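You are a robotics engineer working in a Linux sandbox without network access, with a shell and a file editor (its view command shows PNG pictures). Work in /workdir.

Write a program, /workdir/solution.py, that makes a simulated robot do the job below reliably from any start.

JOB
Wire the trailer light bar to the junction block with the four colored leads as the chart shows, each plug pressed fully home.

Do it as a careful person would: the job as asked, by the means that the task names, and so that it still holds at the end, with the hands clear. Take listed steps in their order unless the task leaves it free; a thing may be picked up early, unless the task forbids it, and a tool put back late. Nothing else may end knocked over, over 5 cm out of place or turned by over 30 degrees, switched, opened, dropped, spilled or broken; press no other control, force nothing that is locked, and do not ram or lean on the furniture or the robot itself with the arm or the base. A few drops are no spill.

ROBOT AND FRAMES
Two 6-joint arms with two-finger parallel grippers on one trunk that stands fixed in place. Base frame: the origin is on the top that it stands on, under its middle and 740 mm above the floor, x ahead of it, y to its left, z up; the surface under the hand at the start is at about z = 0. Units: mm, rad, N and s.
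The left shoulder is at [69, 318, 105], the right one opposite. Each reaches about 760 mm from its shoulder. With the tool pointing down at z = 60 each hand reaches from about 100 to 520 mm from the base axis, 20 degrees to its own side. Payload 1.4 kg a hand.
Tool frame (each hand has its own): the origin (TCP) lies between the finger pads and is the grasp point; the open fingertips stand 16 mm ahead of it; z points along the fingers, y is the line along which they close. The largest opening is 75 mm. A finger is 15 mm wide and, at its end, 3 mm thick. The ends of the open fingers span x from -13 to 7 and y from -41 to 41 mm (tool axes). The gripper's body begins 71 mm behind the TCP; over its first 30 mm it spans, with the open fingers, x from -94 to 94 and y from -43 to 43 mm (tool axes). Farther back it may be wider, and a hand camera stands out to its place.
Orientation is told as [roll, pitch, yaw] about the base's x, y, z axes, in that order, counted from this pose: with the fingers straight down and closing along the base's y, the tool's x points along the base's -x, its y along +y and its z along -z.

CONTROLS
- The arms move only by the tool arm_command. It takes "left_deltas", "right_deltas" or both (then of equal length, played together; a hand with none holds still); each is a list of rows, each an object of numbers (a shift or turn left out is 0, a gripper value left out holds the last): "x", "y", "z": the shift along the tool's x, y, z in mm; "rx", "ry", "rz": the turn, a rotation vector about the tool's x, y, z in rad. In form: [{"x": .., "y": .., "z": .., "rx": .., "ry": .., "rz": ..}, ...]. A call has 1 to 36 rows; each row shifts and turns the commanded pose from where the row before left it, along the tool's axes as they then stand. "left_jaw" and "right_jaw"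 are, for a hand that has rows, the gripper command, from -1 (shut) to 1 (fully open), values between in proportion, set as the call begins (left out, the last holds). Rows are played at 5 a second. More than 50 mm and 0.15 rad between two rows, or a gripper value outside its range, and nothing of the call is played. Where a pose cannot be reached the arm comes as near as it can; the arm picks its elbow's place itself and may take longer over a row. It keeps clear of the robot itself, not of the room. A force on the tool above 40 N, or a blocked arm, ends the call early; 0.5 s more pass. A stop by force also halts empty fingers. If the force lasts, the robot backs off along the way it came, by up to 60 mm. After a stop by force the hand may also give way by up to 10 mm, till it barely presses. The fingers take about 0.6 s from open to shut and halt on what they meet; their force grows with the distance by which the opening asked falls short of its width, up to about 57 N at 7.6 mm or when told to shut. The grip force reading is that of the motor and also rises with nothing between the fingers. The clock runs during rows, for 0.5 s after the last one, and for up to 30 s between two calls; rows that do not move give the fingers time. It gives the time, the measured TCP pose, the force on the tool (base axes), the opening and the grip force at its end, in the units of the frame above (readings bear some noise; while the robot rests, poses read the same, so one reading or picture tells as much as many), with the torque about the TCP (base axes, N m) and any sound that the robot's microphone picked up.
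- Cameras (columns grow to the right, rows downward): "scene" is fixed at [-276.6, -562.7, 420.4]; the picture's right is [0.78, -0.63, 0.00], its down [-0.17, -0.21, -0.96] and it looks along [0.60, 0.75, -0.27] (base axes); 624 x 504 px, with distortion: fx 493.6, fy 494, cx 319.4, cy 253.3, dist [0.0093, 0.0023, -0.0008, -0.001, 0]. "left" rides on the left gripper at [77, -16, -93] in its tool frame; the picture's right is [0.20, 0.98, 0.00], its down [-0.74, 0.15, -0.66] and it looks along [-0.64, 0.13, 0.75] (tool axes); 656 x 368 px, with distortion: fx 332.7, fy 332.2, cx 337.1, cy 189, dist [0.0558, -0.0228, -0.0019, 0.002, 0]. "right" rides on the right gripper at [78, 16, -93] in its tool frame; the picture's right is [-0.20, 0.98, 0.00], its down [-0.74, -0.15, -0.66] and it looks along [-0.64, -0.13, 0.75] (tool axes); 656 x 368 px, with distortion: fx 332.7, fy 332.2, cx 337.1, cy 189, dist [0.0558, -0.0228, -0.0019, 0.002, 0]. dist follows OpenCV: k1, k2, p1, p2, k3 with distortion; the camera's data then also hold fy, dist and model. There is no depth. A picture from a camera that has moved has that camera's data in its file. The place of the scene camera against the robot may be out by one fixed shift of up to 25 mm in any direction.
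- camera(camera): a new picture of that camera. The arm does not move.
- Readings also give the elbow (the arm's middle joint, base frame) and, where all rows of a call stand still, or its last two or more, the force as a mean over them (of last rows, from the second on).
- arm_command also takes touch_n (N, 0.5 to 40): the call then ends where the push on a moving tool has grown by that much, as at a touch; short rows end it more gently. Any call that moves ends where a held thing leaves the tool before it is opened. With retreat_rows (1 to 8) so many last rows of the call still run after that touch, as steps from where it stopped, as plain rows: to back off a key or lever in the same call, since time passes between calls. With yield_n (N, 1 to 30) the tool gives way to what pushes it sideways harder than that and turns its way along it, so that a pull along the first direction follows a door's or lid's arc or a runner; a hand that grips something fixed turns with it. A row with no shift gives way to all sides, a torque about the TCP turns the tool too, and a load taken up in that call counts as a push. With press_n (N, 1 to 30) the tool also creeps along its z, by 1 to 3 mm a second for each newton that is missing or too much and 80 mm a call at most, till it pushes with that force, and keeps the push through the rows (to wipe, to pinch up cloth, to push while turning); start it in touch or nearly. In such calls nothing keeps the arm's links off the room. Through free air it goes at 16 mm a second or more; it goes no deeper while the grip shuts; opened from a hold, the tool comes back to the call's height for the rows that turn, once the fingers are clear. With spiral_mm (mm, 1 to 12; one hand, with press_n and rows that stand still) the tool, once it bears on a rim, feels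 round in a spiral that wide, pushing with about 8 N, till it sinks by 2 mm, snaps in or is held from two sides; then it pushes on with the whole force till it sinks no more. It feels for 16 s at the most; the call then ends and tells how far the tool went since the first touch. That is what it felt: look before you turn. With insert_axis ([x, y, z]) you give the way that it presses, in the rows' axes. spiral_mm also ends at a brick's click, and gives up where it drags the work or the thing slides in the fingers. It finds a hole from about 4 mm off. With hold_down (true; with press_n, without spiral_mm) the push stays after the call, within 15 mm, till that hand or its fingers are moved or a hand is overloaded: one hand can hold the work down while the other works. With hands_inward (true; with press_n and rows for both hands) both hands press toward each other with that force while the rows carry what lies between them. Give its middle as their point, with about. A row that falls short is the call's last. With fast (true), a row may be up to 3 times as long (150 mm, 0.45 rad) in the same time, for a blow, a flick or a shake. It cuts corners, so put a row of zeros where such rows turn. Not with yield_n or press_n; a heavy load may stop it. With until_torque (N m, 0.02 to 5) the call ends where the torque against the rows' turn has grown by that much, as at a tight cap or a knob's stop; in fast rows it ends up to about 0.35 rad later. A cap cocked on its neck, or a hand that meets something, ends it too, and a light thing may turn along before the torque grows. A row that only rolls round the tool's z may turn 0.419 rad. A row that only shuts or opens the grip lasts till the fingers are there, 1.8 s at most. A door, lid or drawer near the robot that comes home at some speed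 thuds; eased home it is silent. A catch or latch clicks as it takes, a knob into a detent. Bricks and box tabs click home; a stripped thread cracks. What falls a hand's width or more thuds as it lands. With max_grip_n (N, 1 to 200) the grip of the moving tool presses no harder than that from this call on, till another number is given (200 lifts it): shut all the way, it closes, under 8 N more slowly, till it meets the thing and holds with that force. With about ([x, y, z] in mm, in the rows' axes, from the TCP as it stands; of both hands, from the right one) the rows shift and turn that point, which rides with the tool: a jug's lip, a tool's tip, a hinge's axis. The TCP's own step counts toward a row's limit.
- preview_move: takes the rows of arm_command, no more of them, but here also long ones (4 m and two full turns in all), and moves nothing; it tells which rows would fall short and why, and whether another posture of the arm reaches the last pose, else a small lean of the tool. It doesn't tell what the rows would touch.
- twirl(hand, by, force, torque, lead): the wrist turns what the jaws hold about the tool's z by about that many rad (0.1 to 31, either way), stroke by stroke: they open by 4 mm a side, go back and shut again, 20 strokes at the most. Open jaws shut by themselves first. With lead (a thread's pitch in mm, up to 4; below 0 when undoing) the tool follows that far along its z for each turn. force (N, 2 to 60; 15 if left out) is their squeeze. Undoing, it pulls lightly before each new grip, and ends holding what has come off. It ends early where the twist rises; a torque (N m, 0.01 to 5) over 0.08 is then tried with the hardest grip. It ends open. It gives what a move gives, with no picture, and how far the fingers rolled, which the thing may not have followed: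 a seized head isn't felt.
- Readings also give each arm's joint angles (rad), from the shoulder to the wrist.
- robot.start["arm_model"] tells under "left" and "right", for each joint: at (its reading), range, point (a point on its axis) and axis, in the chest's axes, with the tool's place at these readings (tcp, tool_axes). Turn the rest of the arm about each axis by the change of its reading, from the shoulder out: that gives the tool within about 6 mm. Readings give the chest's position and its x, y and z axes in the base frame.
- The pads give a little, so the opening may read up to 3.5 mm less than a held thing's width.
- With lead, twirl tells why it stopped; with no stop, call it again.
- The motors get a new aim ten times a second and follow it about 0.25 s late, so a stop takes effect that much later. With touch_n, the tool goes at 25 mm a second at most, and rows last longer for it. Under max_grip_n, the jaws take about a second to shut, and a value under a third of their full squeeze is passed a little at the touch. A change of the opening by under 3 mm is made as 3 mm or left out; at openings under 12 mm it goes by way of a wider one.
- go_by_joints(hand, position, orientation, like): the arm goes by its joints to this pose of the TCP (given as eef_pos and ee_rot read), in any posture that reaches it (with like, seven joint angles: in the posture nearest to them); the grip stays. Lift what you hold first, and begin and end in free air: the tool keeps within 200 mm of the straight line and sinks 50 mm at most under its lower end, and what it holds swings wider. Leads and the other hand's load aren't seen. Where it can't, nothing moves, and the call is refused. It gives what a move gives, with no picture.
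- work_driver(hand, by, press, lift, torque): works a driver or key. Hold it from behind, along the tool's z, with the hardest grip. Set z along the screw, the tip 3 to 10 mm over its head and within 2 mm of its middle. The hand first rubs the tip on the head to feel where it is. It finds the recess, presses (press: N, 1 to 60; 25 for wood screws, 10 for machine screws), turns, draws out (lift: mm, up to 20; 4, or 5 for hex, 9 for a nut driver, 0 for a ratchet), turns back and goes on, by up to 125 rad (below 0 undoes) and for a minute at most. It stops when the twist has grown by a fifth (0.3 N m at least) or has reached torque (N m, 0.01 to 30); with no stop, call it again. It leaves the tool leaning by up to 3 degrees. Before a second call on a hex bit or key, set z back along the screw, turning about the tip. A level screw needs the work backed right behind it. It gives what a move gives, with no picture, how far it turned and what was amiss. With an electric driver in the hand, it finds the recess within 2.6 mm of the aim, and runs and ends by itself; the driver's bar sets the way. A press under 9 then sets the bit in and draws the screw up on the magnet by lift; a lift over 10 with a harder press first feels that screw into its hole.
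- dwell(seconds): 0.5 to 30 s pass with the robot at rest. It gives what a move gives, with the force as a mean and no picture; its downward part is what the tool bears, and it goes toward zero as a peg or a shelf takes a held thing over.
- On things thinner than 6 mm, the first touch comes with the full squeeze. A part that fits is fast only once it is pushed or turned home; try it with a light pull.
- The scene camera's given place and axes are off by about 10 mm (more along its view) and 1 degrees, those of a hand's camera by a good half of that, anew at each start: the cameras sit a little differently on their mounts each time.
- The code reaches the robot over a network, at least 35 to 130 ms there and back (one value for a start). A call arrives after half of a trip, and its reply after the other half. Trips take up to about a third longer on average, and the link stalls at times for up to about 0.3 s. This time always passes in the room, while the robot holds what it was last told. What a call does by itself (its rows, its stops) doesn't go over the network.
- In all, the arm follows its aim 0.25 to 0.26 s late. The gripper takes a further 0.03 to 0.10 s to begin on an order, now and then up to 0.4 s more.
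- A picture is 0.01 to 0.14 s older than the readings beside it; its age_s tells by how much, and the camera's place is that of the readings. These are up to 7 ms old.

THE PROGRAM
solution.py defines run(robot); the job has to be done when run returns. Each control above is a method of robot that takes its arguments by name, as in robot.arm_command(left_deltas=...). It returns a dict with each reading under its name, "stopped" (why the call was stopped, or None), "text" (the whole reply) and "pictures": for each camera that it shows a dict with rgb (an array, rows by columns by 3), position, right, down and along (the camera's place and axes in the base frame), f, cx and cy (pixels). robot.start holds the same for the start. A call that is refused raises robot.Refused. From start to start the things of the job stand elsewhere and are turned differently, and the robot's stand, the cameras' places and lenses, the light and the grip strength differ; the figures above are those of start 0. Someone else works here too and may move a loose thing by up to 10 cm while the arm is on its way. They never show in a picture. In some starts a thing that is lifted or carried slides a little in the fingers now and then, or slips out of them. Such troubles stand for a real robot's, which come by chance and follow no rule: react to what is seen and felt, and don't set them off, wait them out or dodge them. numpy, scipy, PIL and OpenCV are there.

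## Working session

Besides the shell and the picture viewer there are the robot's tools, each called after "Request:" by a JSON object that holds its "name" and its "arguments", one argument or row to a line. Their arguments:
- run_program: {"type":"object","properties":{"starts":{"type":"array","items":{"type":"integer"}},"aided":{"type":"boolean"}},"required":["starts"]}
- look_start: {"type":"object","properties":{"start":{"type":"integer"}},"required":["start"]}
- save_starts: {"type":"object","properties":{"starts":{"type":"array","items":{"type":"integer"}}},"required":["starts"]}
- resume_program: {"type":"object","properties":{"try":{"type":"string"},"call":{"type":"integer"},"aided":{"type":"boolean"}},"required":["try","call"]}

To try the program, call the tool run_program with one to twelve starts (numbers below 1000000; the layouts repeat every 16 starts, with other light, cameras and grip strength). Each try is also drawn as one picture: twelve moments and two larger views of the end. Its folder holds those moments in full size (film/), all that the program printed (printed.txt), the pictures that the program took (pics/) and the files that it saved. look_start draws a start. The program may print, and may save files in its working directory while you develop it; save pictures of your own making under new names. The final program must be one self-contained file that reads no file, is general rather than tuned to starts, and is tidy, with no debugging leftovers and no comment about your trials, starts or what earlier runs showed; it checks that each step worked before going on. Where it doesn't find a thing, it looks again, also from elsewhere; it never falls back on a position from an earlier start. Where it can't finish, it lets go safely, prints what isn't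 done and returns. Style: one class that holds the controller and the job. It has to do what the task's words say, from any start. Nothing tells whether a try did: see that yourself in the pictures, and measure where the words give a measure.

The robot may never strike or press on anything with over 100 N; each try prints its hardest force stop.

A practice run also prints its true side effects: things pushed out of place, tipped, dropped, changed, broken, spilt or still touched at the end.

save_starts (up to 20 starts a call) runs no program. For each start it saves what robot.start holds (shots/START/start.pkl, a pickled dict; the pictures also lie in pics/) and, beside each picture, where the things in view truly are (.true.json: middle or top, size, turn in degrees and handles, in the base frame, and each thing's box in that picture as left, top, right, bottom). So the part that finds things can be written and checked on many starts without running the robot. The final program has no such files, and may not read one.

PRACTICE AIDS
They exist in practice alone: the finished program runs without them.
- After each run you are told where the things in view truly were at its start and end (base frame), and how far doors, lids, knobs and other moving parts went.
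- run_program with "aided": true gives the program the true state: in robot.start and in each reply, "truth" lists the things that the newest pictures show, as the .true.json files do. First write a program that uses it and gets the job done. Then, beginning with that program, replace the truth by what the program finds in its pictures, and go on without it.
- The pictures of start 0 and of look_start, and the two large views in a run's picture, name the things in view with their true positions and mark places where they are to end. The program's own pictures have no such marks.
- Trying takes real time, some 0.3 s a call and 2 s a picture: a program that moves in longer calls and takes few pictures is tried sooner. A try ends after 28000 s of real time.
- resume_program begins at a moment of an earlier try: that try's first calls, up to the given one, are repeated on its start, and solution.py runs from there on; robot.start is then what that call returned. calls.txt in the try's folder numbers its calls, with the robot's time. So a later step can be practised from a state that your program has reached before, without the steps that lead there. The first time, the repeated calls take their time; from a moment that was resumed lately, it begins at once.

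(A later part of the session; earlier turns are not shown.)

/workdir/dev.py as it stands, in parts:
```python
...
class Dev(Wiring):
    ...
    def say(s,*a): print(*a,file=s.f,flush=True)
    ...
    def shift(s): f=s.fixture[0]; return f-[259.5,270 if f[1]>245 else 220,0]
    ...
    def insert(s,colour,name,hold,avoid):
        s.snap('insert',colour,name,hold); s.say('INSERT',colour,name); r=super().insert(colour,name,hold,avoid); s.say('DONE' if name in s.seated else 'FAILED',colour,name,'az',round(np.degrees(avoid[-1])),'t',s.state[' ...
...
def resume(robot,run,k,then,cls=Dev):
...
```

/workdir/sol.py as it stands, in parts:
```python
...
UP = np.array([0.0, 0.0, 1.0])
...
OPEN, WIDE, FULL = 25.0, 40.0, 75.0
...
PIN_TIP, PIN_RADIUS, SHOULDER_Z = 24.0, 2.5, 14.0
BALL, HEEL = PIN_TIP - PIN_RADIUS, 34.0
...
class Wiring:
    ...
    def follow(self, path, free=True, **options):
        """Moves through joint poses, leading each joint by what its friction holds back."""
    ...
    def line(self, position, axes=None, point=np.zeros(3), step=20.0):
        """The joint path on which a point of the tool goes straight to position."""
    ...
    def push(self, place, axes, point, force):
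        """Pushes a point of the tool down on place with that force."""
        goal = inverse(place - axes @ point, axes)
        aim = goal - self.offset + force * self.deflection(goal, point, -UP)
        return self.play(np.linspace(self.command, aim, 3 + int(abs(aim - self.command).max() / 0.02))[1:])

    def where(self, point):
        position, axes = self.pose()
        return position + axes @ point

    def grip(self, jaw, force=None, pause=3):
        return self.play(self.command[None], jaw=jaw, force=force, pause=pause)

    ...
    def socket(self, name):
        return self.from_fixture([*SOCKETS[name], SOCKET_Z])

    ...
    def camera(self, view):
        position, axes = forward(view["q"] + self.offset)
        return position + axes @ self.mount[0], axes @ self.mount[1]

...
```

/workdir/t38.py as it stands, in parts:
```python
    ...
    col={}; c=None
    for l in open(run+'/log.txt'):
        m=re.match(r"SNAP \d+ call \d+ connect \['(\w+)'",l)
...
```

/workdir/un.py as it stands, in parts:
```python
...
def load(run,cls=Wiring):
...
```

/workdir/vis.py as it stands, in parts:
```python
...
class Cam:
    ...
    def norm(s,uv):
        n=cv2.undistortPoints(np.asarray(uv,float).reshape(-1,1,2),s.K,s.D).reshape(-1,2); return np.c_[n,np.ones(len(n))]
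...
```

View /workdir/tmp/m.png

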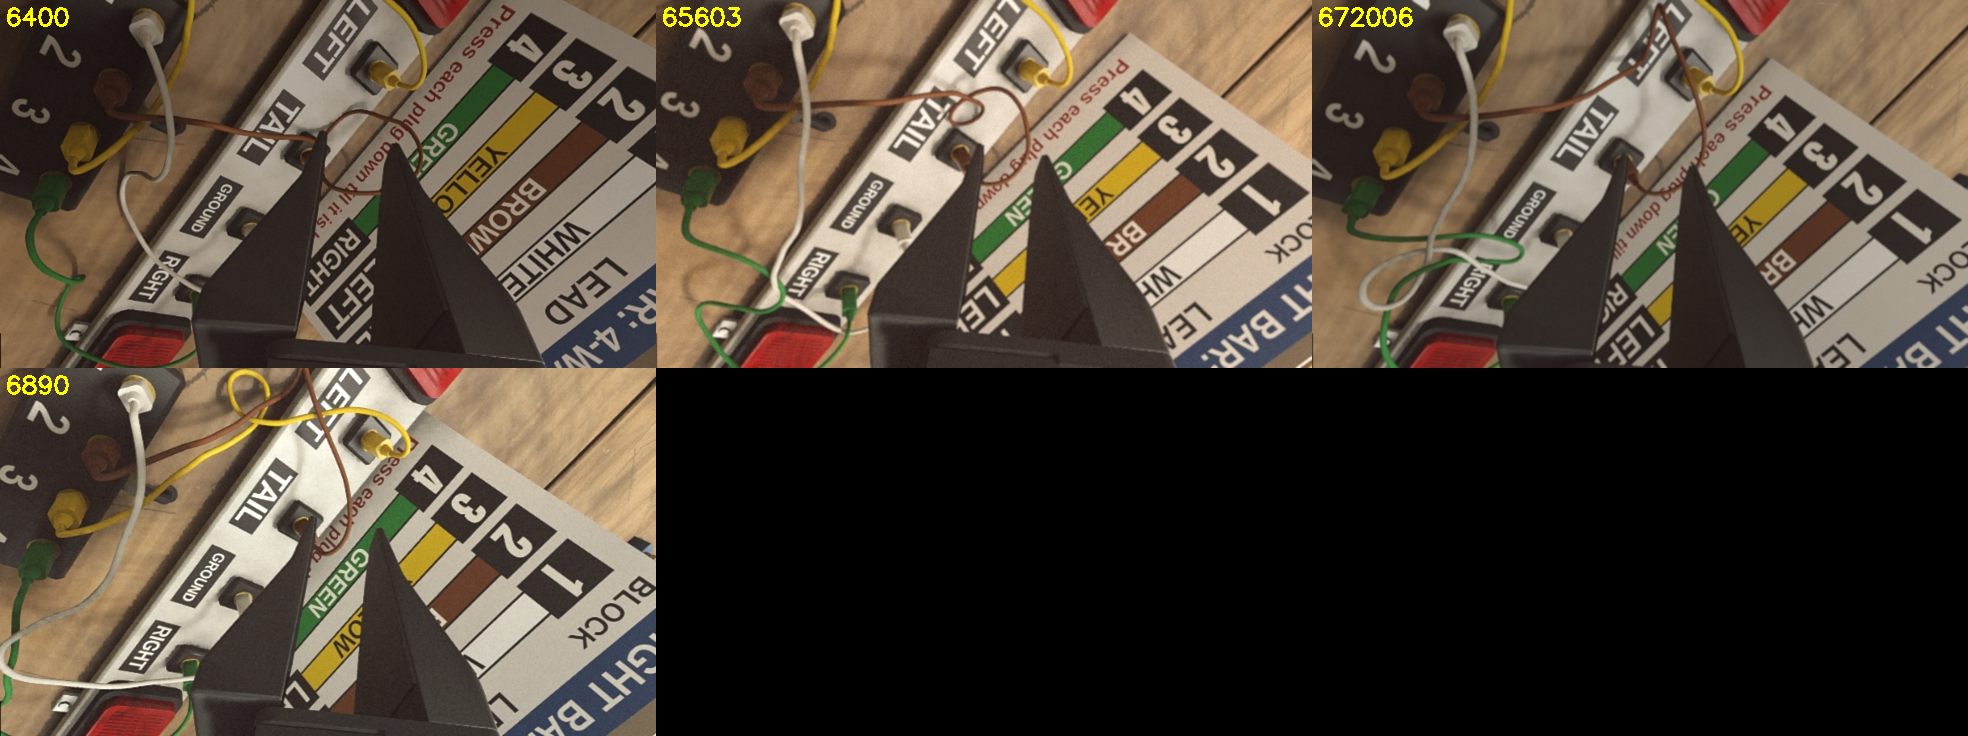

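```bash
cd /workdir; cat dev.py; echo ------; cat exp.py | head -150; echo ------; cat build.sh; ls parts; ls -t tmp | head -40
```

```text
import sys,pickle,time,traceback; sys.path.insert(0,'/workdir')
from sol import *
np.set_printoptions(precision=3, suppress=True, linewidth=220)
class Dev(Wiring):
    def __init__(s,robot):
        s.f=open('log.txt','w'); s.views=[]; s.calls=0; s.truth=[]; s.t0=time.time()
        s.snaps=[]; s.n=0
        class P:
            start=robot.start; Refused=robot.Refused
            def __getattr__(_,k):
                def f(**a):
                    s.n+=1; return getattr(robot,k)(**a)
                return f
        super().__init__(P())
    def snap(s,name,*args):
        s.snaps.append(dict(n=s.n,name=name,args=args,state=pickle.dumps({k:v for k,v in s.__dict__.items() if k not in('robot','f','views','snaps','state','t0','truth','first_views')})))
        s.say('SNAP',len(s.snaps)-1,'call',s.n,name,[a for a in args if isinstance(a,str)])
    def stand_up(s,*a): s.snap('stand_up',*a); r=super().stand_up(*a); s.say('  GAP',0,r); return r
    def choose(s,colour):
        s.snap('connect',colour,next(n for c,n in ORDER if c==colour and n not in s.seated)); r=super().choose(colour)
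        if r is None: s.say('TROUBLE none found')
        return r
    def plan_pivot(s,hold):
        r=super().plan_pivot(hold); s.say('  PIVOT',s.to_fixture(r[1]).round(),'slant',round(np.degrees(hold[3]+np.arcsin(forward(r[0][0])[1][2,0])))); return r
    def say(s,*a): print(*a,file=s.f,flush=True)
    def play(s,commands,**k):
        r=super().play(commands,**k); L=s.state; s.calls+=1
        extra=[l[:160] for l in L['text'].split('\n') if not l.startswith(('stops so far','left_','right_','chest','t:','left joints allow','right joints allow','truth'))]
        fr=sys._getframe(1); names=[]
        while fr and len(names)<2:
            if fr.f_code.co_name not in('play','follow'): names.append(fr.f_code.co_name)
            fr=fr.f_back
        s.say('   .',len(commands),'<'.join(names),'t',L['t'],'p',s.pose()[0].round(1),'lag',(1000*(s.command-s.reading())).round(0),'F',L['left_ft_force'],'o',L['left_opening'],L['left_gripper_force'],extra or '')
        return r
    def look(s):
        cam=s.robot.camera; got={}
        class R:
            def camera(_,**k): got.update(cam(**k)); return got
        r0=s.robot; s.robot=R()
        try: v=super().look()
        finally: s.robot=r0
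        s.truth=got.get('truth',[]); v['id']=len(s.views)
        s.views.append(dict(rgb=cv2.imencode('.png',v['rgb'].astype(np.uint8)[...,::-1])[1],q=v['q'],opening=v['opening'],truth=s.truth,lag=s.command-s.reading(),offset=s.offset.copy(),mount=s.mount,fixture=s.fixture,lens=s.lens.copy(),t=s.state['t'],by=sys._getframe(1).f_code.co_name,seated=dict(s.seated)))
        s.say('  LOOK',v['id'],s.views[-1]['by']); return v
    def shift(s): f=s.fixture[0]; return f-[259.5,270 if f[1]>245 else 220,0]
    def tr(s,colour): return [(np.array(t['centre'])+s.shift(),t.get('tilt')) for t in s.truth if 'plug' in t['name'] and colour in t['name']]
    def find_plugs(s,view,colour,*a,**k):
        r=super().find_plugs(view,colour,*a,**k)
        if sys._getframe(1).f_code.co_name!='note_plugs': s.say('  find',view['id'],colour,k.get('raised') or '',[(float(round(o,2)),s.to_fixture(c).round().astype(int).tolist(),round(np.degrees(d)%360)) for o,c,d in r],'truth',[(s.to_fixture(c).round().astype(int).tolist(),t) for c,t in s.tr(colour)])
        return r
    def see_hold(s,view,guess,spread):
        h,o=super().see_hold(view,guess,spread); p,R=s.pose(); T=sorted(s.tr(''),key=lambda t:np.linalg.norm(t[0]-p)); s.views[view['id']].update(guess=guess,hold=h,spread=spread)
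        ball,ax=s.held(h)
        s.say('  HOLD',view['id'],h[:3].round(1),round(np.degrees(h[3])),'edge',round(o,2),'c',(ball-BALL*ax[:,2]).round(1),'tilt',round(np.degrees(np.arccos(-(R@ax)[2,2]))),'truth',*(((R.T@(T[0][0]-p)).round(1),T[0][1]) if T else '')); return h,o
    def confirm(s,view,m,d,**k):
        r=super().confirm(view,m,d,**k); s.say('  confirm',view['id'],m.round(),r[0].round(),round(r[2],2)); return r
    def pick(s,colour,g):
        s.say('PICK',colour,s.to_fixture(g.middle).round(),round(np.degrees(g.direction)%360),'cost',round(g.cost,2),'angle',round(90-np.degrees(g.tilt)),'lean',round(np.degrees(g.axes[2,1]))); return super().pick(colour,g)
    def approach(s,colour,g):
        g=super().approach(colour,g); s.say('GRASP q',g.way.quarter+4*(g.way.backs[0]>14),'cost',round(g.cost,1),'tilt',g.tilt,'lean',round(g.axes[2,1],2),'off',(g.place-g.middle).round(1)); return g
    def insert(s,colour,name,hold,avoid):
        s.snap('insert',colour,name,hold); s.say('INSERT',colour,name); r=super().insert(colour,name,hold,avoid); s.say('DONE' if name in s.seated else 'FAILED',colour,name,'az',round(np.degrees(avoid[-1])),'t',s.state['t']); return r
    def probe(s,place,axes,ball,depth):
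        h=super().probe(place,axes,ball,depth); f=unit(axes[:,0]*[1,1,0]); e=s.where(ball)-place; s.say('  PROBE h',round(h,1),'off',round(e@f,1),round(e@np.cross(UP,f),1),'F',s.state['left_ft_force'][2]); return h
    def press(s,axes,ball,hole):
        r=super().press(axes,ball,hole); s.say('  PRESS',r,s.heard,'depth',round(s.where(ball)[2]-2.5-hole[2],1)); return r
    def trace_ring(s,y,c,centre,least=0.7):
        r=super().trace_ring(y,c,centre,least)
        if least<0.7: s.say('  RING',None if r is None else ((r[0]-centre).round(1),len(r[1])))
        return r
    def lay_down(s,colour):
        s.snap('lay_down',colour); super().lay_down(colour); m,d=s.loose[colour][0]; s.say('LAID',colour,s.to_fixture(m).round(),round(np.degrees(d)))
    def inspect(s):
        s.snap('inspect'); n=len(s.views); super().inspect(); T={}
        for v in s.views[n:]:
            for t in v['truth']:
                if 'plug' in t['name']:
                    c=s.to_fixture(np.array(t['centre'])+s.shift()); k=min(SOCKETS,key=lambda k:np.hypot(*(c[:2]-SOCKETS[k])))
                    if np.hypot(*(c[:2]-SOCKETS[k]))<6 and c[2]<62: T[k]=(t['name'][0],t['centre'][2],t.get('tilt'))
        s.say('RESULT',len(s.seated),len(T),' '.join(f'{k}:{c}{z:.0f}/{t}' for k,(c,z,t) in sorted(T.items())),'t',s.state['t'])
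    def find_pale_plugs(s,views):
        for m,d in super().find_pale_plugs(views):
            s.say('  PALE',s.to_fixture(m).round(),round(np.degrees(d))); yield m,d
    def close_on(s,axes):
        n=s.n; super().close_on(axes)
        if s.n>n+1: s.say('SQUARED',s.n-n,s.opening())
    def report(s,t): s.say('TROUBLE',t)
    def save(s):
        st={k:v for k,v in s.robot.start.items() if k!='pictures'}; st['pictures']={'left':s.robot.start['pictures']['left']}
        pickle.dump(dict(start=st,views=s.views,snaps=s.snaps),open('views.pkl','wb')); s.say('real time',round(time.time()-s.t0),'calls',s.calls,'band',s.band*1000)
class Fake:
    def __init__(s,start): s.start=start
def offline(run,cls=Wiring):
    d=pickle.load(open(run+'/views.pkl','rb')); w=cls(Fake(d['start']))
    for v in d['views']: v['rgb']=cv2.imdecode(v['rgb'],1)[...,::-1].astype(np.float32)
    return w,d['views']

def main(robot,cls=Dev):
    w=cls(robot)
    try: w.run()
    except Exception: w.say(traceback.format_exc())
    w.save()

def resume(robot,run,k,then,cls=Dev):
    d=pickle.load(open('/workdir/runs/'+run+'/views.pkl','rb')); sn=d['snaps'][k]
    now=robot.start
    class R:
        start=d['start']; Refused=robot.Refused
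        def __getattr__(_,k): return getattr(robot,k)
    w=cls(R()); w.__dict__.update(pickle.loads(sn['state'])); w.state=now
    w.first_views=[dict(v,rgb=cv2.imdecode(v['rgb'],1)[...,::-1].astype(np.float32)) for v in d['views'][:7]]
    try: then(w,*sn['args'])
    except Exception: w.say(traceback.format_exc())
    w.save()
------
from vis import *
BAND=np.array([5,10,9,8,8,6])*1e-3; KP=np.array([80,80,80,10,10,10.])
def jac(q,pt=np.zeros(3)):
    p,R=fk(q); return np.array([((lambda a:a[0]+a[1]@pt)(fk(q+1e-5*e))-p-R@pt)/1e-5 for e in np.eye(6)]).T
class E:
    def __init__(s,robot,off):
        s.r=robot; s.last=robot.start; s.off=np.array(off); s.qc=s.qr(); s.f=open('log.txt','w'); s.log=[]; s.side=np.zeros(6)
    def say(s,*a): print(*a,file=s.f,flush=True)
    def qr(s): return ik(np.array(s.last['left_eef_pos']),Ro.from_euler('xyz',s.last['left_ee_rot']).as_matrix()@DOWN)
    def pose(s): return fk(s.qr()+s.off)
    def send(s,qs,jaw=None,wait=0,tag='',**kw):
        rows=[]; p0,R0=fk(s.qc)
        for q in qs:
            p,R=fk(q); rows.append(dict(zip(('x','y','z','rx','ry','rz'),map(float,[*(R0.T@(p-p0)),*logr(R0.T@R)])))); p0,R0=p,R
        if jaw is not None: kw['left_jaw']=jaw/37.5-1
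        s.last=s.r.arm_command(left_deltas=rows+[{'x':0}]*wait,**kw); s.qc=qs[-1]
        extra=[l[:150] for l in s.last['text'].split('\n') if not l.startswith(('left_','right_','chest','t:','left joints allow','right joints allow','truth'))]
        if s.last['stopped'] or 'out of reach' in s.last['text']: s.qc=s.qr()
        p,R=s.pose()
        s.say(tag,'t',s.last['t'],'p',p.round(1),'lag',(1000*(s.qc-s.qr())).round(0),'F',s.last['left_ft_force'],'o',s.last['left_opening'],s.last['left_gripper_force'],extra or '')
    def go(s,p,R,step=25,rstep=0.11,about=np.zeros(3),**kw):
        p=np.array(p,float); p0,R0=fk(s.qc+s.off); w=logr(R0.T@R); a0=p0+R0@about
        n=int(max(1,np.ceil(np.linalg.norm(p-a0)/step),np.ceil(np.linalg.norm(w)/rstep))); qs=[]
        for t in np.arange(1,n+1)/n:
            Rt=R0@rot(w*t); qs.append(ik(a0+(p-a0)*t-Rt@about,Rt)-s.off)
        s.side=np.zeros(6); s.send(qs,**kw)
    def fine(s,p,R,tol=0.7,about=np.zeros(3),n=4):
        p=np.array(p,float); qt=ik(p-R@about,R)-s.off
        for it in range(n+1):
            pm,Rm=s.pose(); err=pm+Rm@about-p
            if np.linalg.norm(err)<tol or it==n: break
            e=qt-s.qr(); sg=np.sign(e)*(abs(e)>0.0012)
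            q=np.where(sg==0,qt,np.where(sg==s.side,s.qc+e,qt+0.85*BAND*sg)); s.side=sg; s.send([q],tag='  fine')
        s.say('fine err',err.round(1),it)
    def snap(s,c='left',name=None):
        d=s.r.camera(camera=c); d['state']={k:v for k,v in s.last.items() if k!='pictures'}; s.log.append(d)
        p,R=s.pose()
        for t in d.get('truth',[]):
            if 'plug' in t['name'] and np.linalg.norm(np.array(t['centre'])-p)<35: s.say('   SNAP',len(s.log)-1,t['name'],t['centre'],'tilt',t['tilt'],'in tool',(R.T@(t['centre']-p)).round(1),'tool tilt',np.degrees(np.arccos(-R[2,2])).round(1))
        return d
    def save(s): pickle.dump(s.log,open('log.pkl','wb'))
def pick5(e,back=5,force=12,tilt=30):
    G=np.array([1.,0,8])
    R=frame(-88,tilt); c=np.array([283,424+back,7.])
    e.go([290,380,110],frame(-140,10),jaw=30)
    e.go(c+[0,0,35],R,about=G); e.fine(c+[0,0,25],R,about=G,tol=1.5)
    e.go(c+[0,0,-2],R,about=G,step=8,tag='down')
    e.send([e.qc],wait=5,jaw=0,max_grip_n=force,tag='grip')
    e.go(c+[0,10,50],R,about=G,tag='lift'); e.snap()
    return G
def truth(e,d,name='yellow'):
    p,R=e.pose(); L=[t for t in d['truth'] if 'plug' in t['name'] and name in t['name']]
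    return min(L,key=lambda t:np.linalg.norm(np.array(t['centre'])-p))
def pivot5(e,G):
    R=frame(-90,-15)
    e.go([245,405,70],R,about=G); e.fine([245,398,48],R,about=G,tol=1.5)
    e.send([e.qc],wait=3,jaw=0,max_grip_n=2,tag='loosen')
    e.go([245,356,48],R,about=G,step=4,tag='push'); e.snap()
    e.go([245,356,48],frame(-90,-5),about=G,step=4,rstep=0.03,tag='push'); e.snap()
    e.send([e.qc],wait=3,jaw=0,max_grip_n=200,tag='tight')
    e.go([245,395,60],R,about=G); e.go([245,395,90],R,about=G)
------
cd /workdir; cat parts/[a-z]_*.py > sol.py
a_head.py
b_motion.py
c_vision.py
d_plugs.py
e_job.py
z_tail.py
m.png
parts_060
sol_060.py
b_v2_a.pkl
b_v2_b.pkl
b_v1_a.pkl
b_v1_b.pkl
b_old_a.pkl
b_old_b.pkl
m1.png
pm.py
parts_056
sol_056.py
end4.py
endm.py
parts_054
parts_053
R29.pkl
parts_051
sol_051.py
parts_046
held.pkl
parts_039
c0.png
c1.png
parts_038
old
parts_030
parts_022
cal.pkl
scx.npy
qc.pkl
g.png
l1.png
l0.png
sc3.png
sc2.png
sc1.png
sc0.png
```

```bash
cd /workdir; awk '{printf "%s:%s:%s  ", $1,$2,substr($4,1,3)} NR%10==0{print ""}' runs/061_start65603/calls.txt; echo; ls runs/061_start65603/pics | grep png | tr '\n' ' '; ls runs/059_start92; head -60 runs/059_start92/printed.txt | cut -c1-200
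```

```text
1:6.1:arm  2:6.2:cam  3:8.0:arm  4:8.1:cam  5:11.1:arm  6:11.2:cam  7:14.8:arm  8:14.9:cam  9:18.3:arm  10:18.4:cam  
11:22.8:arm  12:22.9:cam  13:26.5:arm  14:26.6:cam  15:36.8:arm  16:36.8:cam  17:47.6:arm  18:48.8:arm  19:48.9:cam  20:51.7:arm  
21:53.1:arm  22:53.2:cam  23:55.6:arm  24:56.8:arm  25:59.4:arm  26:60.8:arm  27:60.9:cam  28:62.7:arm  29:64.3:arm  30:65.7:arm  
31:67.5:arm  32:71.0:arm  33:72.4:arm  34:73.4:arm  35:74.8:arm  36:74.9:cam  37:76.7:arm  38:78.1:arm  39:79.5:arm  40:80.9:arm  
41:81.0:cam  42:82.6:arm  43:84.0:arm  44:85.0:arm  45:86.2:arm  46:87.8:arm  47:89.6:arm  48:91.0:arm  49:92.4:arm  50:93.8:arm  
51:95.2:arm  52:96.4:arm  53:97.8:arm  54:100.2:arm  55:104.0:arm  56:104.1:cam  57:111.1:arm  58:111.2:cam  59:113.0:arm  60:114.4:arm  
61:114.5:cam  62:115.7:arm  63:116.9:arm  64:119.7:arm  65:121.1:arm  66:121.2:cam  67:123.2:arm  68:124.8:arm  69:126.2:arm  70:128.0:arm  
71:131.2:arm  72:132.6:arm  73:133.6:arm  74:135.0:arm  75:135.1:cam  76:136.9:arm  77:138.3:arm  78:139.7:arm  79:141.1:arm  80:141.2:cam  
81:143.0:arm  82:144.2:arm  83:145.2:arm  84:146.4:arm  85:148.0:arm  86:149.0:arm  87:150.4:arm  88:151.8:arm  89:153.4:arm  90:154.8:arm  
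91:156.2:arm  92:157.6:arm  93:159.0:arm  94:160.4:arm  95:161.6:arm  96:163.0:arm  97:165.4:arm  98:173.4:arm  99:174.4:arm  100:174.5:cam  
101:184.0:arm  102:185.2:arm  103:185.3:cam  104:188.3:arm  105:189.7:arm  106:189.8:cam  107:191.8:arm  108:193.2:arm  109:195.8:arm  110:197.3:arm  
111:197.4:cam  112:199.3:arm  113:200.9:arm  114:202.5:arm  115:203.9:arm  116:205.3:arm  117:207.1:arm  118:210.1:arm  119:211.5:arm  120:212.5:arm  
121:213.9:arm  122:214.0:cam  123:215.8:arm  124:217.5:arm  125:219.1:arm  126:219.2:cam  127:220.8:arm  128:222.0:arm  129:223.0:arm  130:224.4:arm  
131:226.0:arm  132:227.6:arm  133:228.8:arm  134:230.0:arm  135:231.4:arm  136:232.8:arm  137:234.2:arm  138:235.6:arm  139:236.6:arm  140:237.8:arm  
141:240.2:arm  142:246.9:arm  143:247.0:cam  144:256.1:arm  145:258.1:arm  146:258.2:cam  147:260.1:arm  148:261.5:arm  149:261.6:cam  150:263.2:arm  
151:264.4:arm  152:265.9:arm  153:268.5:arm  154:269.9:arm  155:270.0:cam  156:272.2:arm  157:273.8:arm  158:275.4:arm  159:277.1:arm  160:278.7:arm  
161:280.6:arm  162:283.6:arm  163:284.9:arm  164:285.9:arm  165:287.3:arm  166:287.4:cam  167:289.3:arm  168:290.9:arm  169:292.2:arm  170:293.6:arm  
171:293.7:cam  172:295.3:arm  173:296.8:arm  174:297.8:arm  175:299.1:arm  176:300.5:arm  177:302.3:arm  178:303.8:arm  179:305.1:arm  180:306.5:arm  
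181:307.9:arm  182:309.3:arm  183:310.5:arm  184:311.9:arm  185:314.1:arm  186:316.7:arm  187:316.8:cam  188:326.6:arm  189:326.7:cam  190:331.9:arm  
191:333.3:arm  192:333.4:cam  193:336.5:arm  194:337.7:arm  195:340.3:arm  196:341.7:arm  197:341.8:cam  198:343.7:arm  199:345.3:arm  200:346.9:arm  
201:348.3:arm  202:350.1:arm  203:353.1:arm  204:354.5:arm  205:355.5:arm  206:356.9:arm  207:357.0:cam  208:358.8:arm  209:360.2:arm  210:361.6:arm  
211:363.0:arm  212:363.1:cam  213:364.7:arm  214:365.9:arm  215:366.9:arm  216:368.3:arm  217:369.9:arm  218:371.7:arm  219:372.9:arm  220:374.1:arm  
221:375.5:arm  222:376.9:arm  223:378.3:arm  224:380.7:arm  225:384.5:arm  226:384.6:cam  227:392.4:arm  228:392.5:cam  229:394.2:arm  230:395.6:arm  
231:395.7:cam  232:397.4:arm  233:398.6:arm  234:401.4:arm  235:402.8:arm  236:402.9:cam  237:404.5:arm  238:405.9:arm  239:407.1:arm  240:408.9:arm  
241:412.5:arm  242:413.9:arm  243:414.9:arm  244:416.3:arm  245:416.3:cam  246:418.1:arm  247:419.8:arm  248:419.9:cam  249:421.7:arm  250:422.9:arm  
251:423.9:arm  252:425.3:arm  253:426.9:arm  254:428.5:arm  255:429.9:arm  256:431.3:arm  257:432.7:arm  258:434.1:arm  259:435.5:arm  260:436.7:arm  
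261:438.1:arm  262:440.2:arm  263:446.2:arm  264:446.3:cam  265:455.8:arm  266:455.9:cam  267:458.3:arm  268:459.6:arm  269:459.7:cam  270:461.3:arm  
271:462.5:arm  272:465.1:arm  273:466.5:arm  274:466.6:cam  275:468.4:arm  276:469.8:arm  277:471.2:arm  278:473.0:arm  279:476.0:arm  280:477.4:arm  
281:478.4:arm  282:479.8:arm  283:479.9:cam  284:481.9:arm  285:483.5:arm  286:484.9:arm  287:486.3:arm  288:486.4:cam  289:488.0:arm  290:489.2:arm  
291:490.2:arm  292:491.6:arm  293:493.2:arm  294:495.0:arm  295:496.2:arm  296:497.4:arm  297:498.8:arm  298:500.2:arm  299:501.6:arm  300:502.8:arm  
301:504.2:arm  302:507.0:arm  303:511.1:arm  304:511.2:cam  305:516.4:arm  306:516.5:cam  307:518.2:arm  308:519.6:arm  309:519.8:cam  310:521.5:arm  
311:522.8:arm  312:525.6:arm  313:526.8:arm  314:528.5:arm  315:531.0:arm  316:534.1:arm  317:536.4:arm  318:539.2:arm  319:540.6:arm  320:542.0:arm  
321:542.1:cam  322:543.9:arm  323:545.5:arm  324:547.1:arm  325:548.7:arm  326:550.3:arm  327:552.3:arm  328:555.8:arm  329:557.2:arm  330:558.2:arm  
331:559.6:arm  332:559.7:cam  333:561.6:arm  334:563.2:arm  335:564.8:arm  336:566.2:arm  337:566.3:cam  338:568.1:arm  339:569.5:arm  340:570.5:arm  
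341:571.9:arm  342:573.5:arm  343:574.5:arm  344:575.7:arm  345:577.1:arm  346:578.9:arm  347:580.1:arm  348:581.3:arm  349:582.7:arm  350:584.1:arm  
351:585.5:arm  352:586.9:arm  353:588.1:arm  354:589.5:arm  355:591.9:arm  356:595.4:arm  357:595.5:cam  358:597.2:arm  359:597.3:cam  360:601.6:arm  
361:601.7:cam  362:603.4:arm  363:603.5:cam  364:604.4:arm  365:605.8:arm  366:609.4:arm  
000_left.png 000_right.png 000_scene.png 003_left.png 005_left.png 008_left.png 010_left.png 013_left.png 015_left.png 018_left.png 021_left.png 025_left.png 029_left.png 035_left.png 046_left.png 052_left.png 071_left.png 074_left.png 077_left.png 083_left.png 094_left.png 100_left.png 123_left.png 127_left.png 130_left.png 136_left.png 148_left.png 153_left.png 172_left.png 175_left.png 179_left.png 185_left.png 197_left.png 203_left.png 220_left.png 223_left.png 226_left.png 231_left.png 242_left.png 247_left.png 263_left.png 265_left.png 268_left.png 273_left.png 283_left.png 286_left.png 303_left.png 306_left.png 309_left.png 314_left.png 324_left.png 329_left.png 346_left.png 348_left.png 351_left.png 364_left.png 375_left.png 381_left.png 402_left.png 404_left.png 406_left.png 408_left.png calls.txt
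film
film.png
log.txt
pics
printed.txt
solution.py
views.pkl
```

```bash
cd /workdir; grep -H RESULT runs/05[7-9]_*/log.txt | sed 's/runs\///; s/\/log.txt//' | cut -c1-170; echo; python - <<'E'
import glob,re,collections
for lo,hi in ((1,38),(39,50),(51,59)):
    C=collections.Counter()
    for f in sorted(glob.glob('runs/0*/log.txt')):
        n=int(f[5:8])
        if not lo<=n<=hi: continue
        L=[l for l in open(f) if l.startswith('RESULT')]
        if not L: continue
        for k,z,t in re.findall(r'(\w+):[a-z](\d+)/(\w+)',L[-1]): C[(z,t)]+=1
    print(lo,hi,sorted(C.items()))
E
```

```text
058_start2721:RESULT 8 8 1:w54/0 2:b54/0 3:y54/0 4:g54/0 GROUND:w54/0 LEFT:y55/0 RIGHT:g54/0 TAIL:b54/0 t 698.7
058_start3201:RESULT 8 8 1:w54/0 2:b54/0 3:y55/1 4:g54/0 GROUND:w54/0 LEFT:y55/1 RIGHT:g54/1 TAIL:b54/1 t 592.5
058_start82:RESULT 8 8 1:w54/0 2:b54/0 3:y54/0 4:g54/0 GROUND:w54/0 LEFT:y54/0 RIGHT:g54/1 TAIL:b54/0 t 605.5
058_start84:RESULT 8 8 1:w54/0 2:b54/1 3:y54/1 4:g54/0 GROUND:w54/0 LEFT:y54/0 RIGHT:g54/0 TAIL:b54/0 t 757.4
058_start86:RESULT 8 8 1:w54/0 2:b54/0 3:y54/0 4:g54/0 GROUND:w54/0 LEFT:y54/0 RIGHT:g54/0 TAIL:b54/0 t 649.8
058_start88:RESULT 8 8 1:w54/0 2:b54/0 3:y54/0 4:g54/0 GROUND:w54/1 LEFT:y54/0 RIGHT:g54/0 TAIL:b54/0 t 563.3
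058_start91:RESULT 8 8 1:w54/0 2:b54/0 3:y54/0 4:g54/1 GROUND:w54/1 LEFT:y54/0 RIGHT:g54/0 TAIL:b54/0 t 695.5
058_start93:RESULT 8 8 1:w54/0 2:b54/0 3:y54/0 4:g54/0 GROUND:w54/1 LEFT:y54/0 RIGHT:g54/1 TAIL:b54/0 t 629.5
059_start100:RESULT 8 8 1:w54/0 2:b54/0 3:y54/0 4:g54/0 GROUND:w54/0 LEFT:y54/0 RIGHT:g54/0 TAIL:b54/1 t 787.4
059_start107:RESULT 8 8 1:w54/0 2:b54/0 3:y54/0 4:g54/0 GROUND:w54/1 LEFT:y54/0 RIGHT:g54/0 TAIL:b54/1 t 761.2
059_start80:RESULT 8 8 1:w54/1 2:b54/0 3:y54/0 4:g54/0 GROUND:w54/0 LEFT:y54/0 RIGHT:g54/0 TAIL:b54/0 t 584.8
059_start83:RESULT 8 8 1:w54/0 2:b54/0 3:y54/0 4:g54/0 GROUND:w54/0 LEFT:y54/0 RIGHT:g54/0 TAIL:b54/0 t 577.7
059_start85:RESULT 8 8 1:w54/0 2:b54/0 3:y54/0 4:g54/0 GROUND:w54/1 LEFT:y54/0 RIGHT:g54/0 TAIL:b54/0 t 567.2
059_start87:RESULT 8 8 1:w54/0 2:b54/0 3:y54/1 4:g54/0 GROUND:w54/0 LEFT:y54/0 RIGHT:g54/0 TAIL:b54/0 t 687.0
059_start89:RESULT 8 8 1:w54/0 2:b54/0 3:y54/0 4:g54/0 GROUND:w54/0 LEFT:y54/0 RIGHT:g54/0 TAIL:b54/1 t 747.6
059_start90:RESULT 8 8 1:w54/0 2:b54/0 3:y54/0 4:g54/0 GROUND:w54/0 LEFT:y54/0 RIGHT:g54/0 TAIL:b54/1 t 899.5
059_start92:RESULT 7 7 2:b54/1 3:y54/1 4:g54/0 GROUND:w54/1 LEFT:y54/1 RIGHT:g54/0 TAIL:b54/0 t 876.2
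059_start92:RESULT 8 8 1:w54/0 2:b54/1 3:y54/1 4:g54/0 GROUND:w54/1 LEFT:y54/1 RIGHT:g54/0 TAIL:b54/0 t 1236.2
059_start94:RESULT 8 8 1:w54/0 2:b54/0 3:y54/0 4:g54/0 GROUND:w54/0 LEFT:y54/0 RIGHT:g54/0 TAIL:b54/0 t 564.4
059_start95:RESULT 8 8 1:w54/0 2:b54/0 3:y54/0 4:g54/0 GROUND:w54/0 LEFT:y54/0 RIGHT:g54/0 TAIL:b54/0 t 666.1

1 38 [(('54', '0'), 36), (('54', '1'), 48), (('54', '2'), 1), (('55', '1'), 6), (('55', '2'), 4), (('55', '3'), 6), (('55', '4'), 2), (('56', '2'), 2), (('56', '4'), 2)]
39 50 [(('54', '0'), 76), (('54', '1'), 29), (('54', '2'), 2), (('55', '0'), 6), (('55', '1'), 6), (('55', '2'), 8), (('55', '3'), 3), (('55', '4'), 2), (('56', '5'), 1)]
51 59 [(('54', '0'), 272), (('54', '1'), 59), (('55', '0'), 3), (('55', '1'), 4), (('55', '2'), 3), (('55', '3'), 3)]
```

```bash
cd /workdir; python - <<'E'
import glob,re
for f in sorted(glob.glob('runs/05[1-9]*/log.txt')):
    T=open(f).read().split('\n'); R=[l for l in T if l.startswith('RESULT')]
    if not R: continue
    for k,z,t in re.findall(r'(\w+):[a-z](\d+)/(\w+)',R[-1]):
        if z!='54' and (int(f[5:8])>=57):
            i=max(j for j,l in enumerate(T) if re.match(r'DONE \w+ '+k+' ',l)); a=max(j for j in range(i) if T[j].startswith('SNAP'))
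            print('=====',f,k,z,t); print('\n'.join(re.sub(r'lag \[.*?\]','',l)[:170] for l in T[a:i+1]))
        elif z!='54': print('--',f,k,z,t)
E
```

```text
-- runs/053_start41/log.txt LEFT 55 1
-- runs/053_start54/log.txt TAIL 55 3
-- runs/053_start57/log.txt 2 55 2
-- runs/053_start57/log.txt TAIL 55 3
-- runs/053_start58/log.txt GROUND 55 0
-- runs/054_start50/log.txt 3 55 2
-- runs/054_start65/log.txt GROUND 55 1
-- runs/054_start65/log.txt RIGHT 55 3
-- runs/054_start77/log.txt LEFT 55 0
-- runs/054_start77/log.txt RIGHT 55 2
===== runs/058_start2721/log.txt LEFT 55 0
SNAP 2 call 50 insert ['yellow', 'LEFT']
INSERT yellow LEFT
   . 4 travel<insert t 104.1 p [250.6 395.9 164.9]  F [0.5, 0.3, -0.4] o 13.0 58.9 
   . 4 travel<insert t 105.7 p [322.4 412.9 164.7]  F [-0.8, 0.1, -1.3] o 13.0 58.4 
   . 4 travel<insert t 107.1 p [412.8 413.9 165. ]  F [-3.2, -1.6, -2.7] o 13.0 59.5 
   . 4 travel<insert t 108.5 p [438.5 409.2  99.5]  F [3.8, 0.8, 0.2] o 13.0 59.0 
  LOOK 12 insert
  HOLD 12 [ 1.2 -0.2 42.6] 18 edge 0.58 c [-5.5 -0.2 22.1] tilt 1 truth [-2.9  2.9 20.6] 1
  RING (array([2. , 1.1, 0. ]), 32)
   . 4 probe<probe t 110.2 p [446.2 407.   87.1]  F [1.4, 0.7, 1.8] o 13.0 59.0 
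   . 4 probe<probe t 111.7 p [446.  409.6  82.8]  F [1.8, -0.1, 4.8] o 13.0 59.2 
  PROBE h -1.3 off -1.1 -0.8 F 4.8
   . 2 rise<insert t 112.7 p [445.1 409.5  90.2]  F [-0.7, 0.1, -1.8] o 13.0 58.8 
   . 3 probe<probe t 114.0 p [439.8 411.   86.5]  F [1.8, 0.0, 0.2] o 13.0 59.2 
   . 5 probe<probe t 115.6 p [438.9 411.8  79.5]  F [0.0, -1.2, 4.8] o 13.0 58.8 
  PROBE h -3.7 off 0.3 -1.1 F 4.8
   . 6 push<press t 117.5 p [438.2 408.9  73.3]  F [-0.1, 0.7, 21.3] o 13.0 59.1 ['heard: snap']
   . 5 push<<genexpr> t 119.1 p [434.3 407.8  68. ]  F [1.6, 1.5, 34.3] o 13.0 59.4 
   . 1 grip<press t 120.6 p [434.6 408.5  65.9]  F [1.0, 0.8, 31.6] o 13.2 28.8 
   . 1 grip<press t 122.0 p [434.9 406.9  52.6]  F [3.3, 2.1, 27.6] o 13.4 21.1 
   . 3 unload<press t 123.2 p [440.3 410.5  58.1]  F [-0.3, 0.5, 2.1] o 13.4 20.7 
  PRESS True heard: snap depth -25.3
   . 1 grip<insert t 124.7 p [436.6 411.1  58.5]  F [-2.2, 0.4, 1.5] o 25.3 0.1 
   . 11 rise<insert t 127.5 p [436.7 411.4 117.1]  F [-2.6, -0.5, -1.7] o 25.3 0.1 
DONE yellow LEFT az 250 t 127.5
===== runs/058_start3201/log.txt 3 55 1
SNAP 5 call 97 insert ['yellow', '3']
INSERT yellow 3
   . 5 travel<insert t 166.5 p [255.5 381.9 165.2]  F [0.3, 0.8, -1.3] o 12.9 59.3 
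   . 5 travel<insert t 168.1 p [270.9 313.6 165.5]  F [1.8, 0.2, 1.4] o 12.9 59.0 
   . 4 travel<insert t 169.4 p [271.3 254.5 164.9]  F [1.3, -0.3, 2.1] o 12.9 59.6 
   . 4 travel<insert t 170.8 p [269.2 238.4  96.7]  F [1.0, 0.2, 0.4] o 12.9 59.2 
  LOOK 18 insert
  HOLD 18 [ 4.   0.  43.4] 29 edge 0.66 c [-6.5  0.  24.6] tilt 0 truth [-4.5  1.4 23.2] 1
  RING (array([ 1.4, -0.3,  0. ]), 32)
   . 4 probe<probe t 172.3 p [273.8 233.5  83.8]  F [0.8, 0.7, 1.5] o 12.9 58.5 
   . 3 probe<probe t 173.5 p [273.7 233.   80.9]  F [-1.0, 0.1, 7.1] o 12.9 59.0 
  PROBE h 0.0 off 0.8 -0.9 F 7.1
   . 2 rise<insert t 174.4 p [271.5 234.5  85.6]  F [-0.6, 0.4, -1.5] o 12.9 59.1 
   . 3 probe<probe t 175.6 p [269.8 238.4  83.8]  F [-0.2, -0.8, 1.6] o 12.9 59.5 
   . 5 probe<probe t 177.1 p [270.7 238.7  77.2]  F [-1.3, -1.4, 6.0] o 12.9 58.8 
  PROBE h -4.1 off 0.1 -0.1 F 6.0
   . 7 push<press t 179.1 p [266.  242.3  67.9]  F [2.5, 1.0, 20.1] o 12.9 59.0 ['heard: snap']
   . 5 push<<genexpr> t 180.7 p [265.4 245.3  67.8]  F [2.6, 1.4, 31.4] o 12.9 59.2 
   . 1 grip<press t 182.1 p [264.7 244.9  62.4]  F [5.6, 0.7, 26.2] o 12.9 24.5 
   . 4 unload<press t 183.7 p [270.  239.   66.2]  F [-1.8, -2.8, 2.1] o 12.9 25.1 
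  PRESS True heard: snap depth -15.4
   . 1 grip<insert t 185.0 p [267.2 240.1  65.7]  F [-0.9, -1.0, -0.9] o 25.1 0.0 
   . 9 rise<insert t 187.3 p [266.8 240.1 118.7]  F [-0.5, 0.2, -2.1] o 25.1 0.1 
DONE yellow 3 az 210 t 187.3
===== runs/058_start3201/log.txt LEFT 55 1
SNAP 2 call 43 insert ['yellow', 'LEFT']
INSERT yellow LEFT
   . 5 travel<insert t 85.0 p [266.  398.9 163.5]  F [-3.3, -1.2, -3.4] o 12.9 59.4 
   . 4 travel<insert t 86.3 p [340.8 417.  165. ]  F [-3.0, -0.2, -2.9] o 12.9 58.7 
   . 4 travel<insert t 87.7 p [417.9 412.4 165.4]  F [-4.4, -0.8, -2.8] o 12.9 59.0 
   . 4 travel<insert t 89.0 p [440.5 407.5  96.5]  F [1.7, 0.9, 0.2] o 12.9 58.9 
  LOOK 12 insert
  HOLD 12 [ 2.   0.3 40.5] 21 edge 0.63 c [-5.7  0.3 20.5] tilt 0 truth [-4.4  1.6 18.7] 0
  RING (array([0.4, 0.4, 0. ]), 32)
   . 4 probe<probe t 90.6 p [446.9 406.1  82.8]  F [0.6, 0.7, 1.3] o 12.9 59.1 
   . 4 probe<probe t 92.0 p [446.2 406.2  78.5]  F [3.5, -0.2, 5.2] o 12.9 58.9 
  PROBE h -1.1 off 0.6 -0.1 F 5.2
   . 2 rise<insert t 92.9 p [445.4 406.1  84.5]  F [-3.1, -0.8, -1.8] o 12.9 58.8 
   . 4 probe<probe t 94.2 p [438.8 410.4  78.6]  F [2.1, -0.1, 0.3] o 12.9 59.2 
   . 4 probe<probe t 95.6 p [439.8 409.4  76.2]  F [4.1, 1.0, 4.9] o 12.9 58.7 
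  PROBE h -2.7 off 0.4 -0.0 F 4.9
   . 7 push<press t 97.6 p [437.3 408.2  67.4]  F [0.2, 0.0, 21.6] o 12.9 59.2 ['heard: snap']
   . 5 push<<genexpr> t 99.1 p [434.  407.   62.8]  F [2.4, 1.8, 33.4] o 12.9 59.4 
   . 1 grip<press t 100.5 p [434.  407.   62.7]  F [1.2, 0.9, 34.0] o 13.3 30.3 
   . 1 grip<press t 101.8 p [434.2 407.3  61. ]  F [0.8, 1.2, 30.0] o 13.3 24.7 
   . 1 grip<press t 102.7 p [439.8 409.2  55.7]  F [-1.4, -0.1, 4.4] o 13.7 18.0 ['stopped in row 2 (left hand): the force on the tool passed its limit at 40 N (the readi
   . 1 unload<press t 103.5 p [439.8 409.2  55.9]  F [-0.4, 0.1, 2.1] o 13.7 18.7 
  PRESS True heard: snap depth -23.2
   . 1 grip<insert t 104.8 p [436.4 409.5  56.4]  F [-2.4, 1.0, 1.1] o 25.5 0.1 
   . 10 rise<insert t 107.4 p [433.6 407.8 112.1]  F [-0.8, -0.1, -1.3] o 25.5 0.1 
DONE yellow LEFT az 250 t 107.4
```

```bash
cd /workdir; python - <<'E'
import glob,re,pickle,sys
sys.path.insert(0,'.')
from dev import *
for run,col,name in (('runs/058_start2721','yellow','LEFT'),('runs/058_start3201','yellow','LEFT'),('runs/058_start3201','yellow','3')):
    d=pickle.load(open(run+'/views.pkl','rb')); out=[]
    for v in d['views']:
        if name in v['seated']:
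            for t in v['truth']:
                if t['name']==col+' bullet plug' and t['centre'][2]<58 and t['centre'][2]>50 and (t['centre'][0]>400)==(name=='LEFT'): out.append((round(v['t']),t['centre'][2],t['tilt'],t['foot_top_z']))
    print(run,name,out[:4],'...',out[-2:], set((o[1],o[2]) for o in out))
E
cat x11.py | head -40
```

```text
runs/058_start2721 LEFT [(138, 55.0, 1, [31.0, 78.0]), (141, 55.0, 1, [31.0, 78.0]), (148, 55.0, 1, [31.0, 78.0]), (171, 55.0, 0, [31.0, 78.0])] ... [(693, 55.0, 0, [31.0, 78.0]), (699, 55.0, 0, [31.0, 78.0])] {(55.0, 1), (55.0, 0)}
runs/058_start3201 LEFT [(112, 55.0, 2, [31.0, 79.0]), (118, 55.0, 2, [31.0, 79.0]), (121, 55.0, 2, [31.0, 79.0]), (151, 55.0, 2, [31.0, 79.0])] ... [(590, 55.0, 1, [31.0, 78.0]), (592, 55.0, 1, [31.0, 78.0])] {(55.0, 1), (55.0, 2)}
runs/058_start3201 3 [(195, 55.0, 1, [31.0, 78.0]), (200, 55.0, 1, [31.0, 78.0]), (205, 55.0, 1, [31.0, 78.0]), (211, 55.0, 1, [31.0, 78.0])] ... [(590, 55.0, 1, [31.0, 79.0]), (592, 55.0, 1, [31.0, 79.0])] {(55.0, 1), (55.0, 2)}
import sol
from dev import *
def bench(robot):
    w=Dev(robot); rng=np.random.default_rng(int(abs(robot.start['left_ft_force'][0]*1000+robot.start['right_ft_force'][1]*77777+robot.start['left_eef_pos'][0]*100)))
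    try:
        w.survey()
        for _ in range(4):
            if 'GROUND' in w.seated: break
            try: w.connect('white','GROUND',w.choose('white'))
            except Trouble as t: w.report(t); w.recover('white')
        n=0
        for i in range(9):
            try:
                g=w.choose('white')
                if g is None: break
                w.say('TRUTH',[w.to_fixture(np.array(t['centre'])+w.shift()).round().tolist() for v in w.views[-16:] for t in v['truth'] if 'white bullet' in t['name'] and t['centre'][2]!=54][-1:])
                w.pick('white',g)
                if w.way!=BY_BODY: w.lay_down('white'); continue
                w.check_hold('white', w.hold + [0, 0, 1, 0], [3.5, 0.5, 1.5, 0.07]); w.say('DONE'); n+=1
                if n>4: w.lay_down('white'); break
                ball,pa=w.held(w.hold); pinch=ball-BALL*pa[:,2]
                for _ in range(500):
                    u,v,d=rng.uniform(92,140),rng.uniform(-170,30),rng.uniform(0,2*np.pi)
                    place=w.from_fixture([u,v,35]); axes=hand_frame(d,0.5)
                    ends=place+np.outer([-30,-15,0,12,24],heading(d))
                    ok=all(w.surface(ends+o).max()<w.fixture[0][2]+30 for o in 9*heading(np.arange(4)*np.pi/2)) and (w.surface(ends[:2])>20).all()
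                    if ok and w.feasible(inverse(place+np.outer([0,40],UP)-axes@pinch,np.array([axes]*2)),OPEN,room=-1.5,margin=0.08).all(): break
                w.travel(inverse(place+40*UP-axes@pinch,axes)); w.follow(w.line(place,axes,pinch,step=8),free=False); w.let_go(); w.tried=[]; w.loose['white']=[]
            except Trouble as t:
                w.report(t); w.recover('white')
    except Exception: w.say(traceback.format_exc())
    w.save()
```

```bash
cd /workdir; cp solution.py tmp/final_060.py; cat > x12.py <<'E'
import sol
from dev import *
class Watch(Dev):
    on=None
    def peek(s,tag):
        got=s.raw.camera(camera='left'); h=s.socket(s.on)
        T=[t for t in got.get('truth',[]) if 'plug' in t['name'] and np.linalg.norm((np.array(t['centre'])+s.shift()-h)[:2])<9]
        s.say('      ##',tag,[(t['centre'],t['tilt'],t['foot_top_z']) for t in T])
    def play(s,*a,**k):
        r=super().play(*a,**k)
        if s.on: s.peek('')
        return r
    def press(s,*a):
        s.on=s.name; s.last=a; return super().press(*a)
def go(robot,run,k):
    def then(w,colour,name,hold):
        w.raw=robot; w.name=name; w.insert(colour,name,hold,[])
        axes,ball,hole=w.last
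        w.say('PULL TEST')
        seat=np.r_[hole[:2],hole[2]-(BALL-SHOULDER_Z)]
        w.follow(w.line(seat+25*UP,axes,ball,step=8)); w.follow(w.line(seat,axes,ball,step=5))
        w.grip(0,force=200)
        for f in (-4,-7,0,20,30,0): w.say('force',f); w.push(w.where(ball) if f<=0 else seat,axes,ball,f)
        w.grip(OPEN,pause=2)
    resume(robot,run,k,then,Watch)
E
cat > solution.py <<'E'
import sys; sys.path.insert(0,'/workdir')
from x12 import *
def run(robot): go(robot,'058_start2721',2)
E
```

```text
(no output)
```

Request:
{"name": "resume_program", "arguments": {
  "try": "058_start2721",
  "call": 50,
  "aided": true
}}

```text
start 2721: the program ran to its end; ended at 146 s after 44 calls; force stops 0; side effects: none; picture: runs/062_start2721/film.png
truly, at the start (base frame, mm): white lamp lead middle [191.0, -41.0, 4.0]; white bullet plug middle [145.0, 84.0, 7.0], turned 14.0 degrees; white bullet plug middle [187.0, 91.0, 7.0], turned 18.0 degrees; brown lamp lead middle [132.0, 559.0, 3.0]; brown bullet plug middle [186.0, 438.0, 7.0], turned -176.0 degrees; brown bullet plug middle [221.0, 461.0, 7.0], turned 75.0 degrees; yellow lamp lead middle [287.0, 560.0, 3.0]; yellow bullet plug middle [264.0, 429.0, 7.0], turned 126.0 degrees; yellow bullet plug middle [306.0, 429.0, 7.0], turned 152.0 degrees; green lamp lead middle [258.0, -29.0, 3.0]; green bullet plug middle [270.0, 103.0, 7.0], turned 140.0 degrees; green bullet plug middle [311.0, 92.0, 7.0], turned -7.0 degrees
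truly, at the end (base frame, mm): white lamp lead middle [191.0, -41.0, 4.0]; white bullet plug middle [145.0, 84.0, 7.0], turned 14.0 degrees; white bullet plug middle [187.0, 91.0, 7.0], turned 18.0 degrees; brown lamp lead middle [132.0, 559.0, 3.0]; brown bullet plug middle [186.0, 438.0, 7.0], turned -176.0 degrees; brown bullet plug middle [221.0, 461.0, 7.0], turned -118.0 degrees; yellow lamp lead middle [367.0, 508.0, 55.0]; yellow bullet plug middle [287.0, 387.0, 8.0], turned 151.0 degrees; yellow bullet plug middle [416.0, 420.0, 54.0], turned -110.0 degrees; green lamp lead middle [258.0, -29.0, 3.0]; green bullet plug middle [270.0, 103.0, 7.0], turned 140.0 degrees; green bullet plug middle [311.0, 92.0, 7.0], turned -7.0 degrees; light bar chart middle [596.0, 253.0, 133.0], turned -91.0 degrees
```

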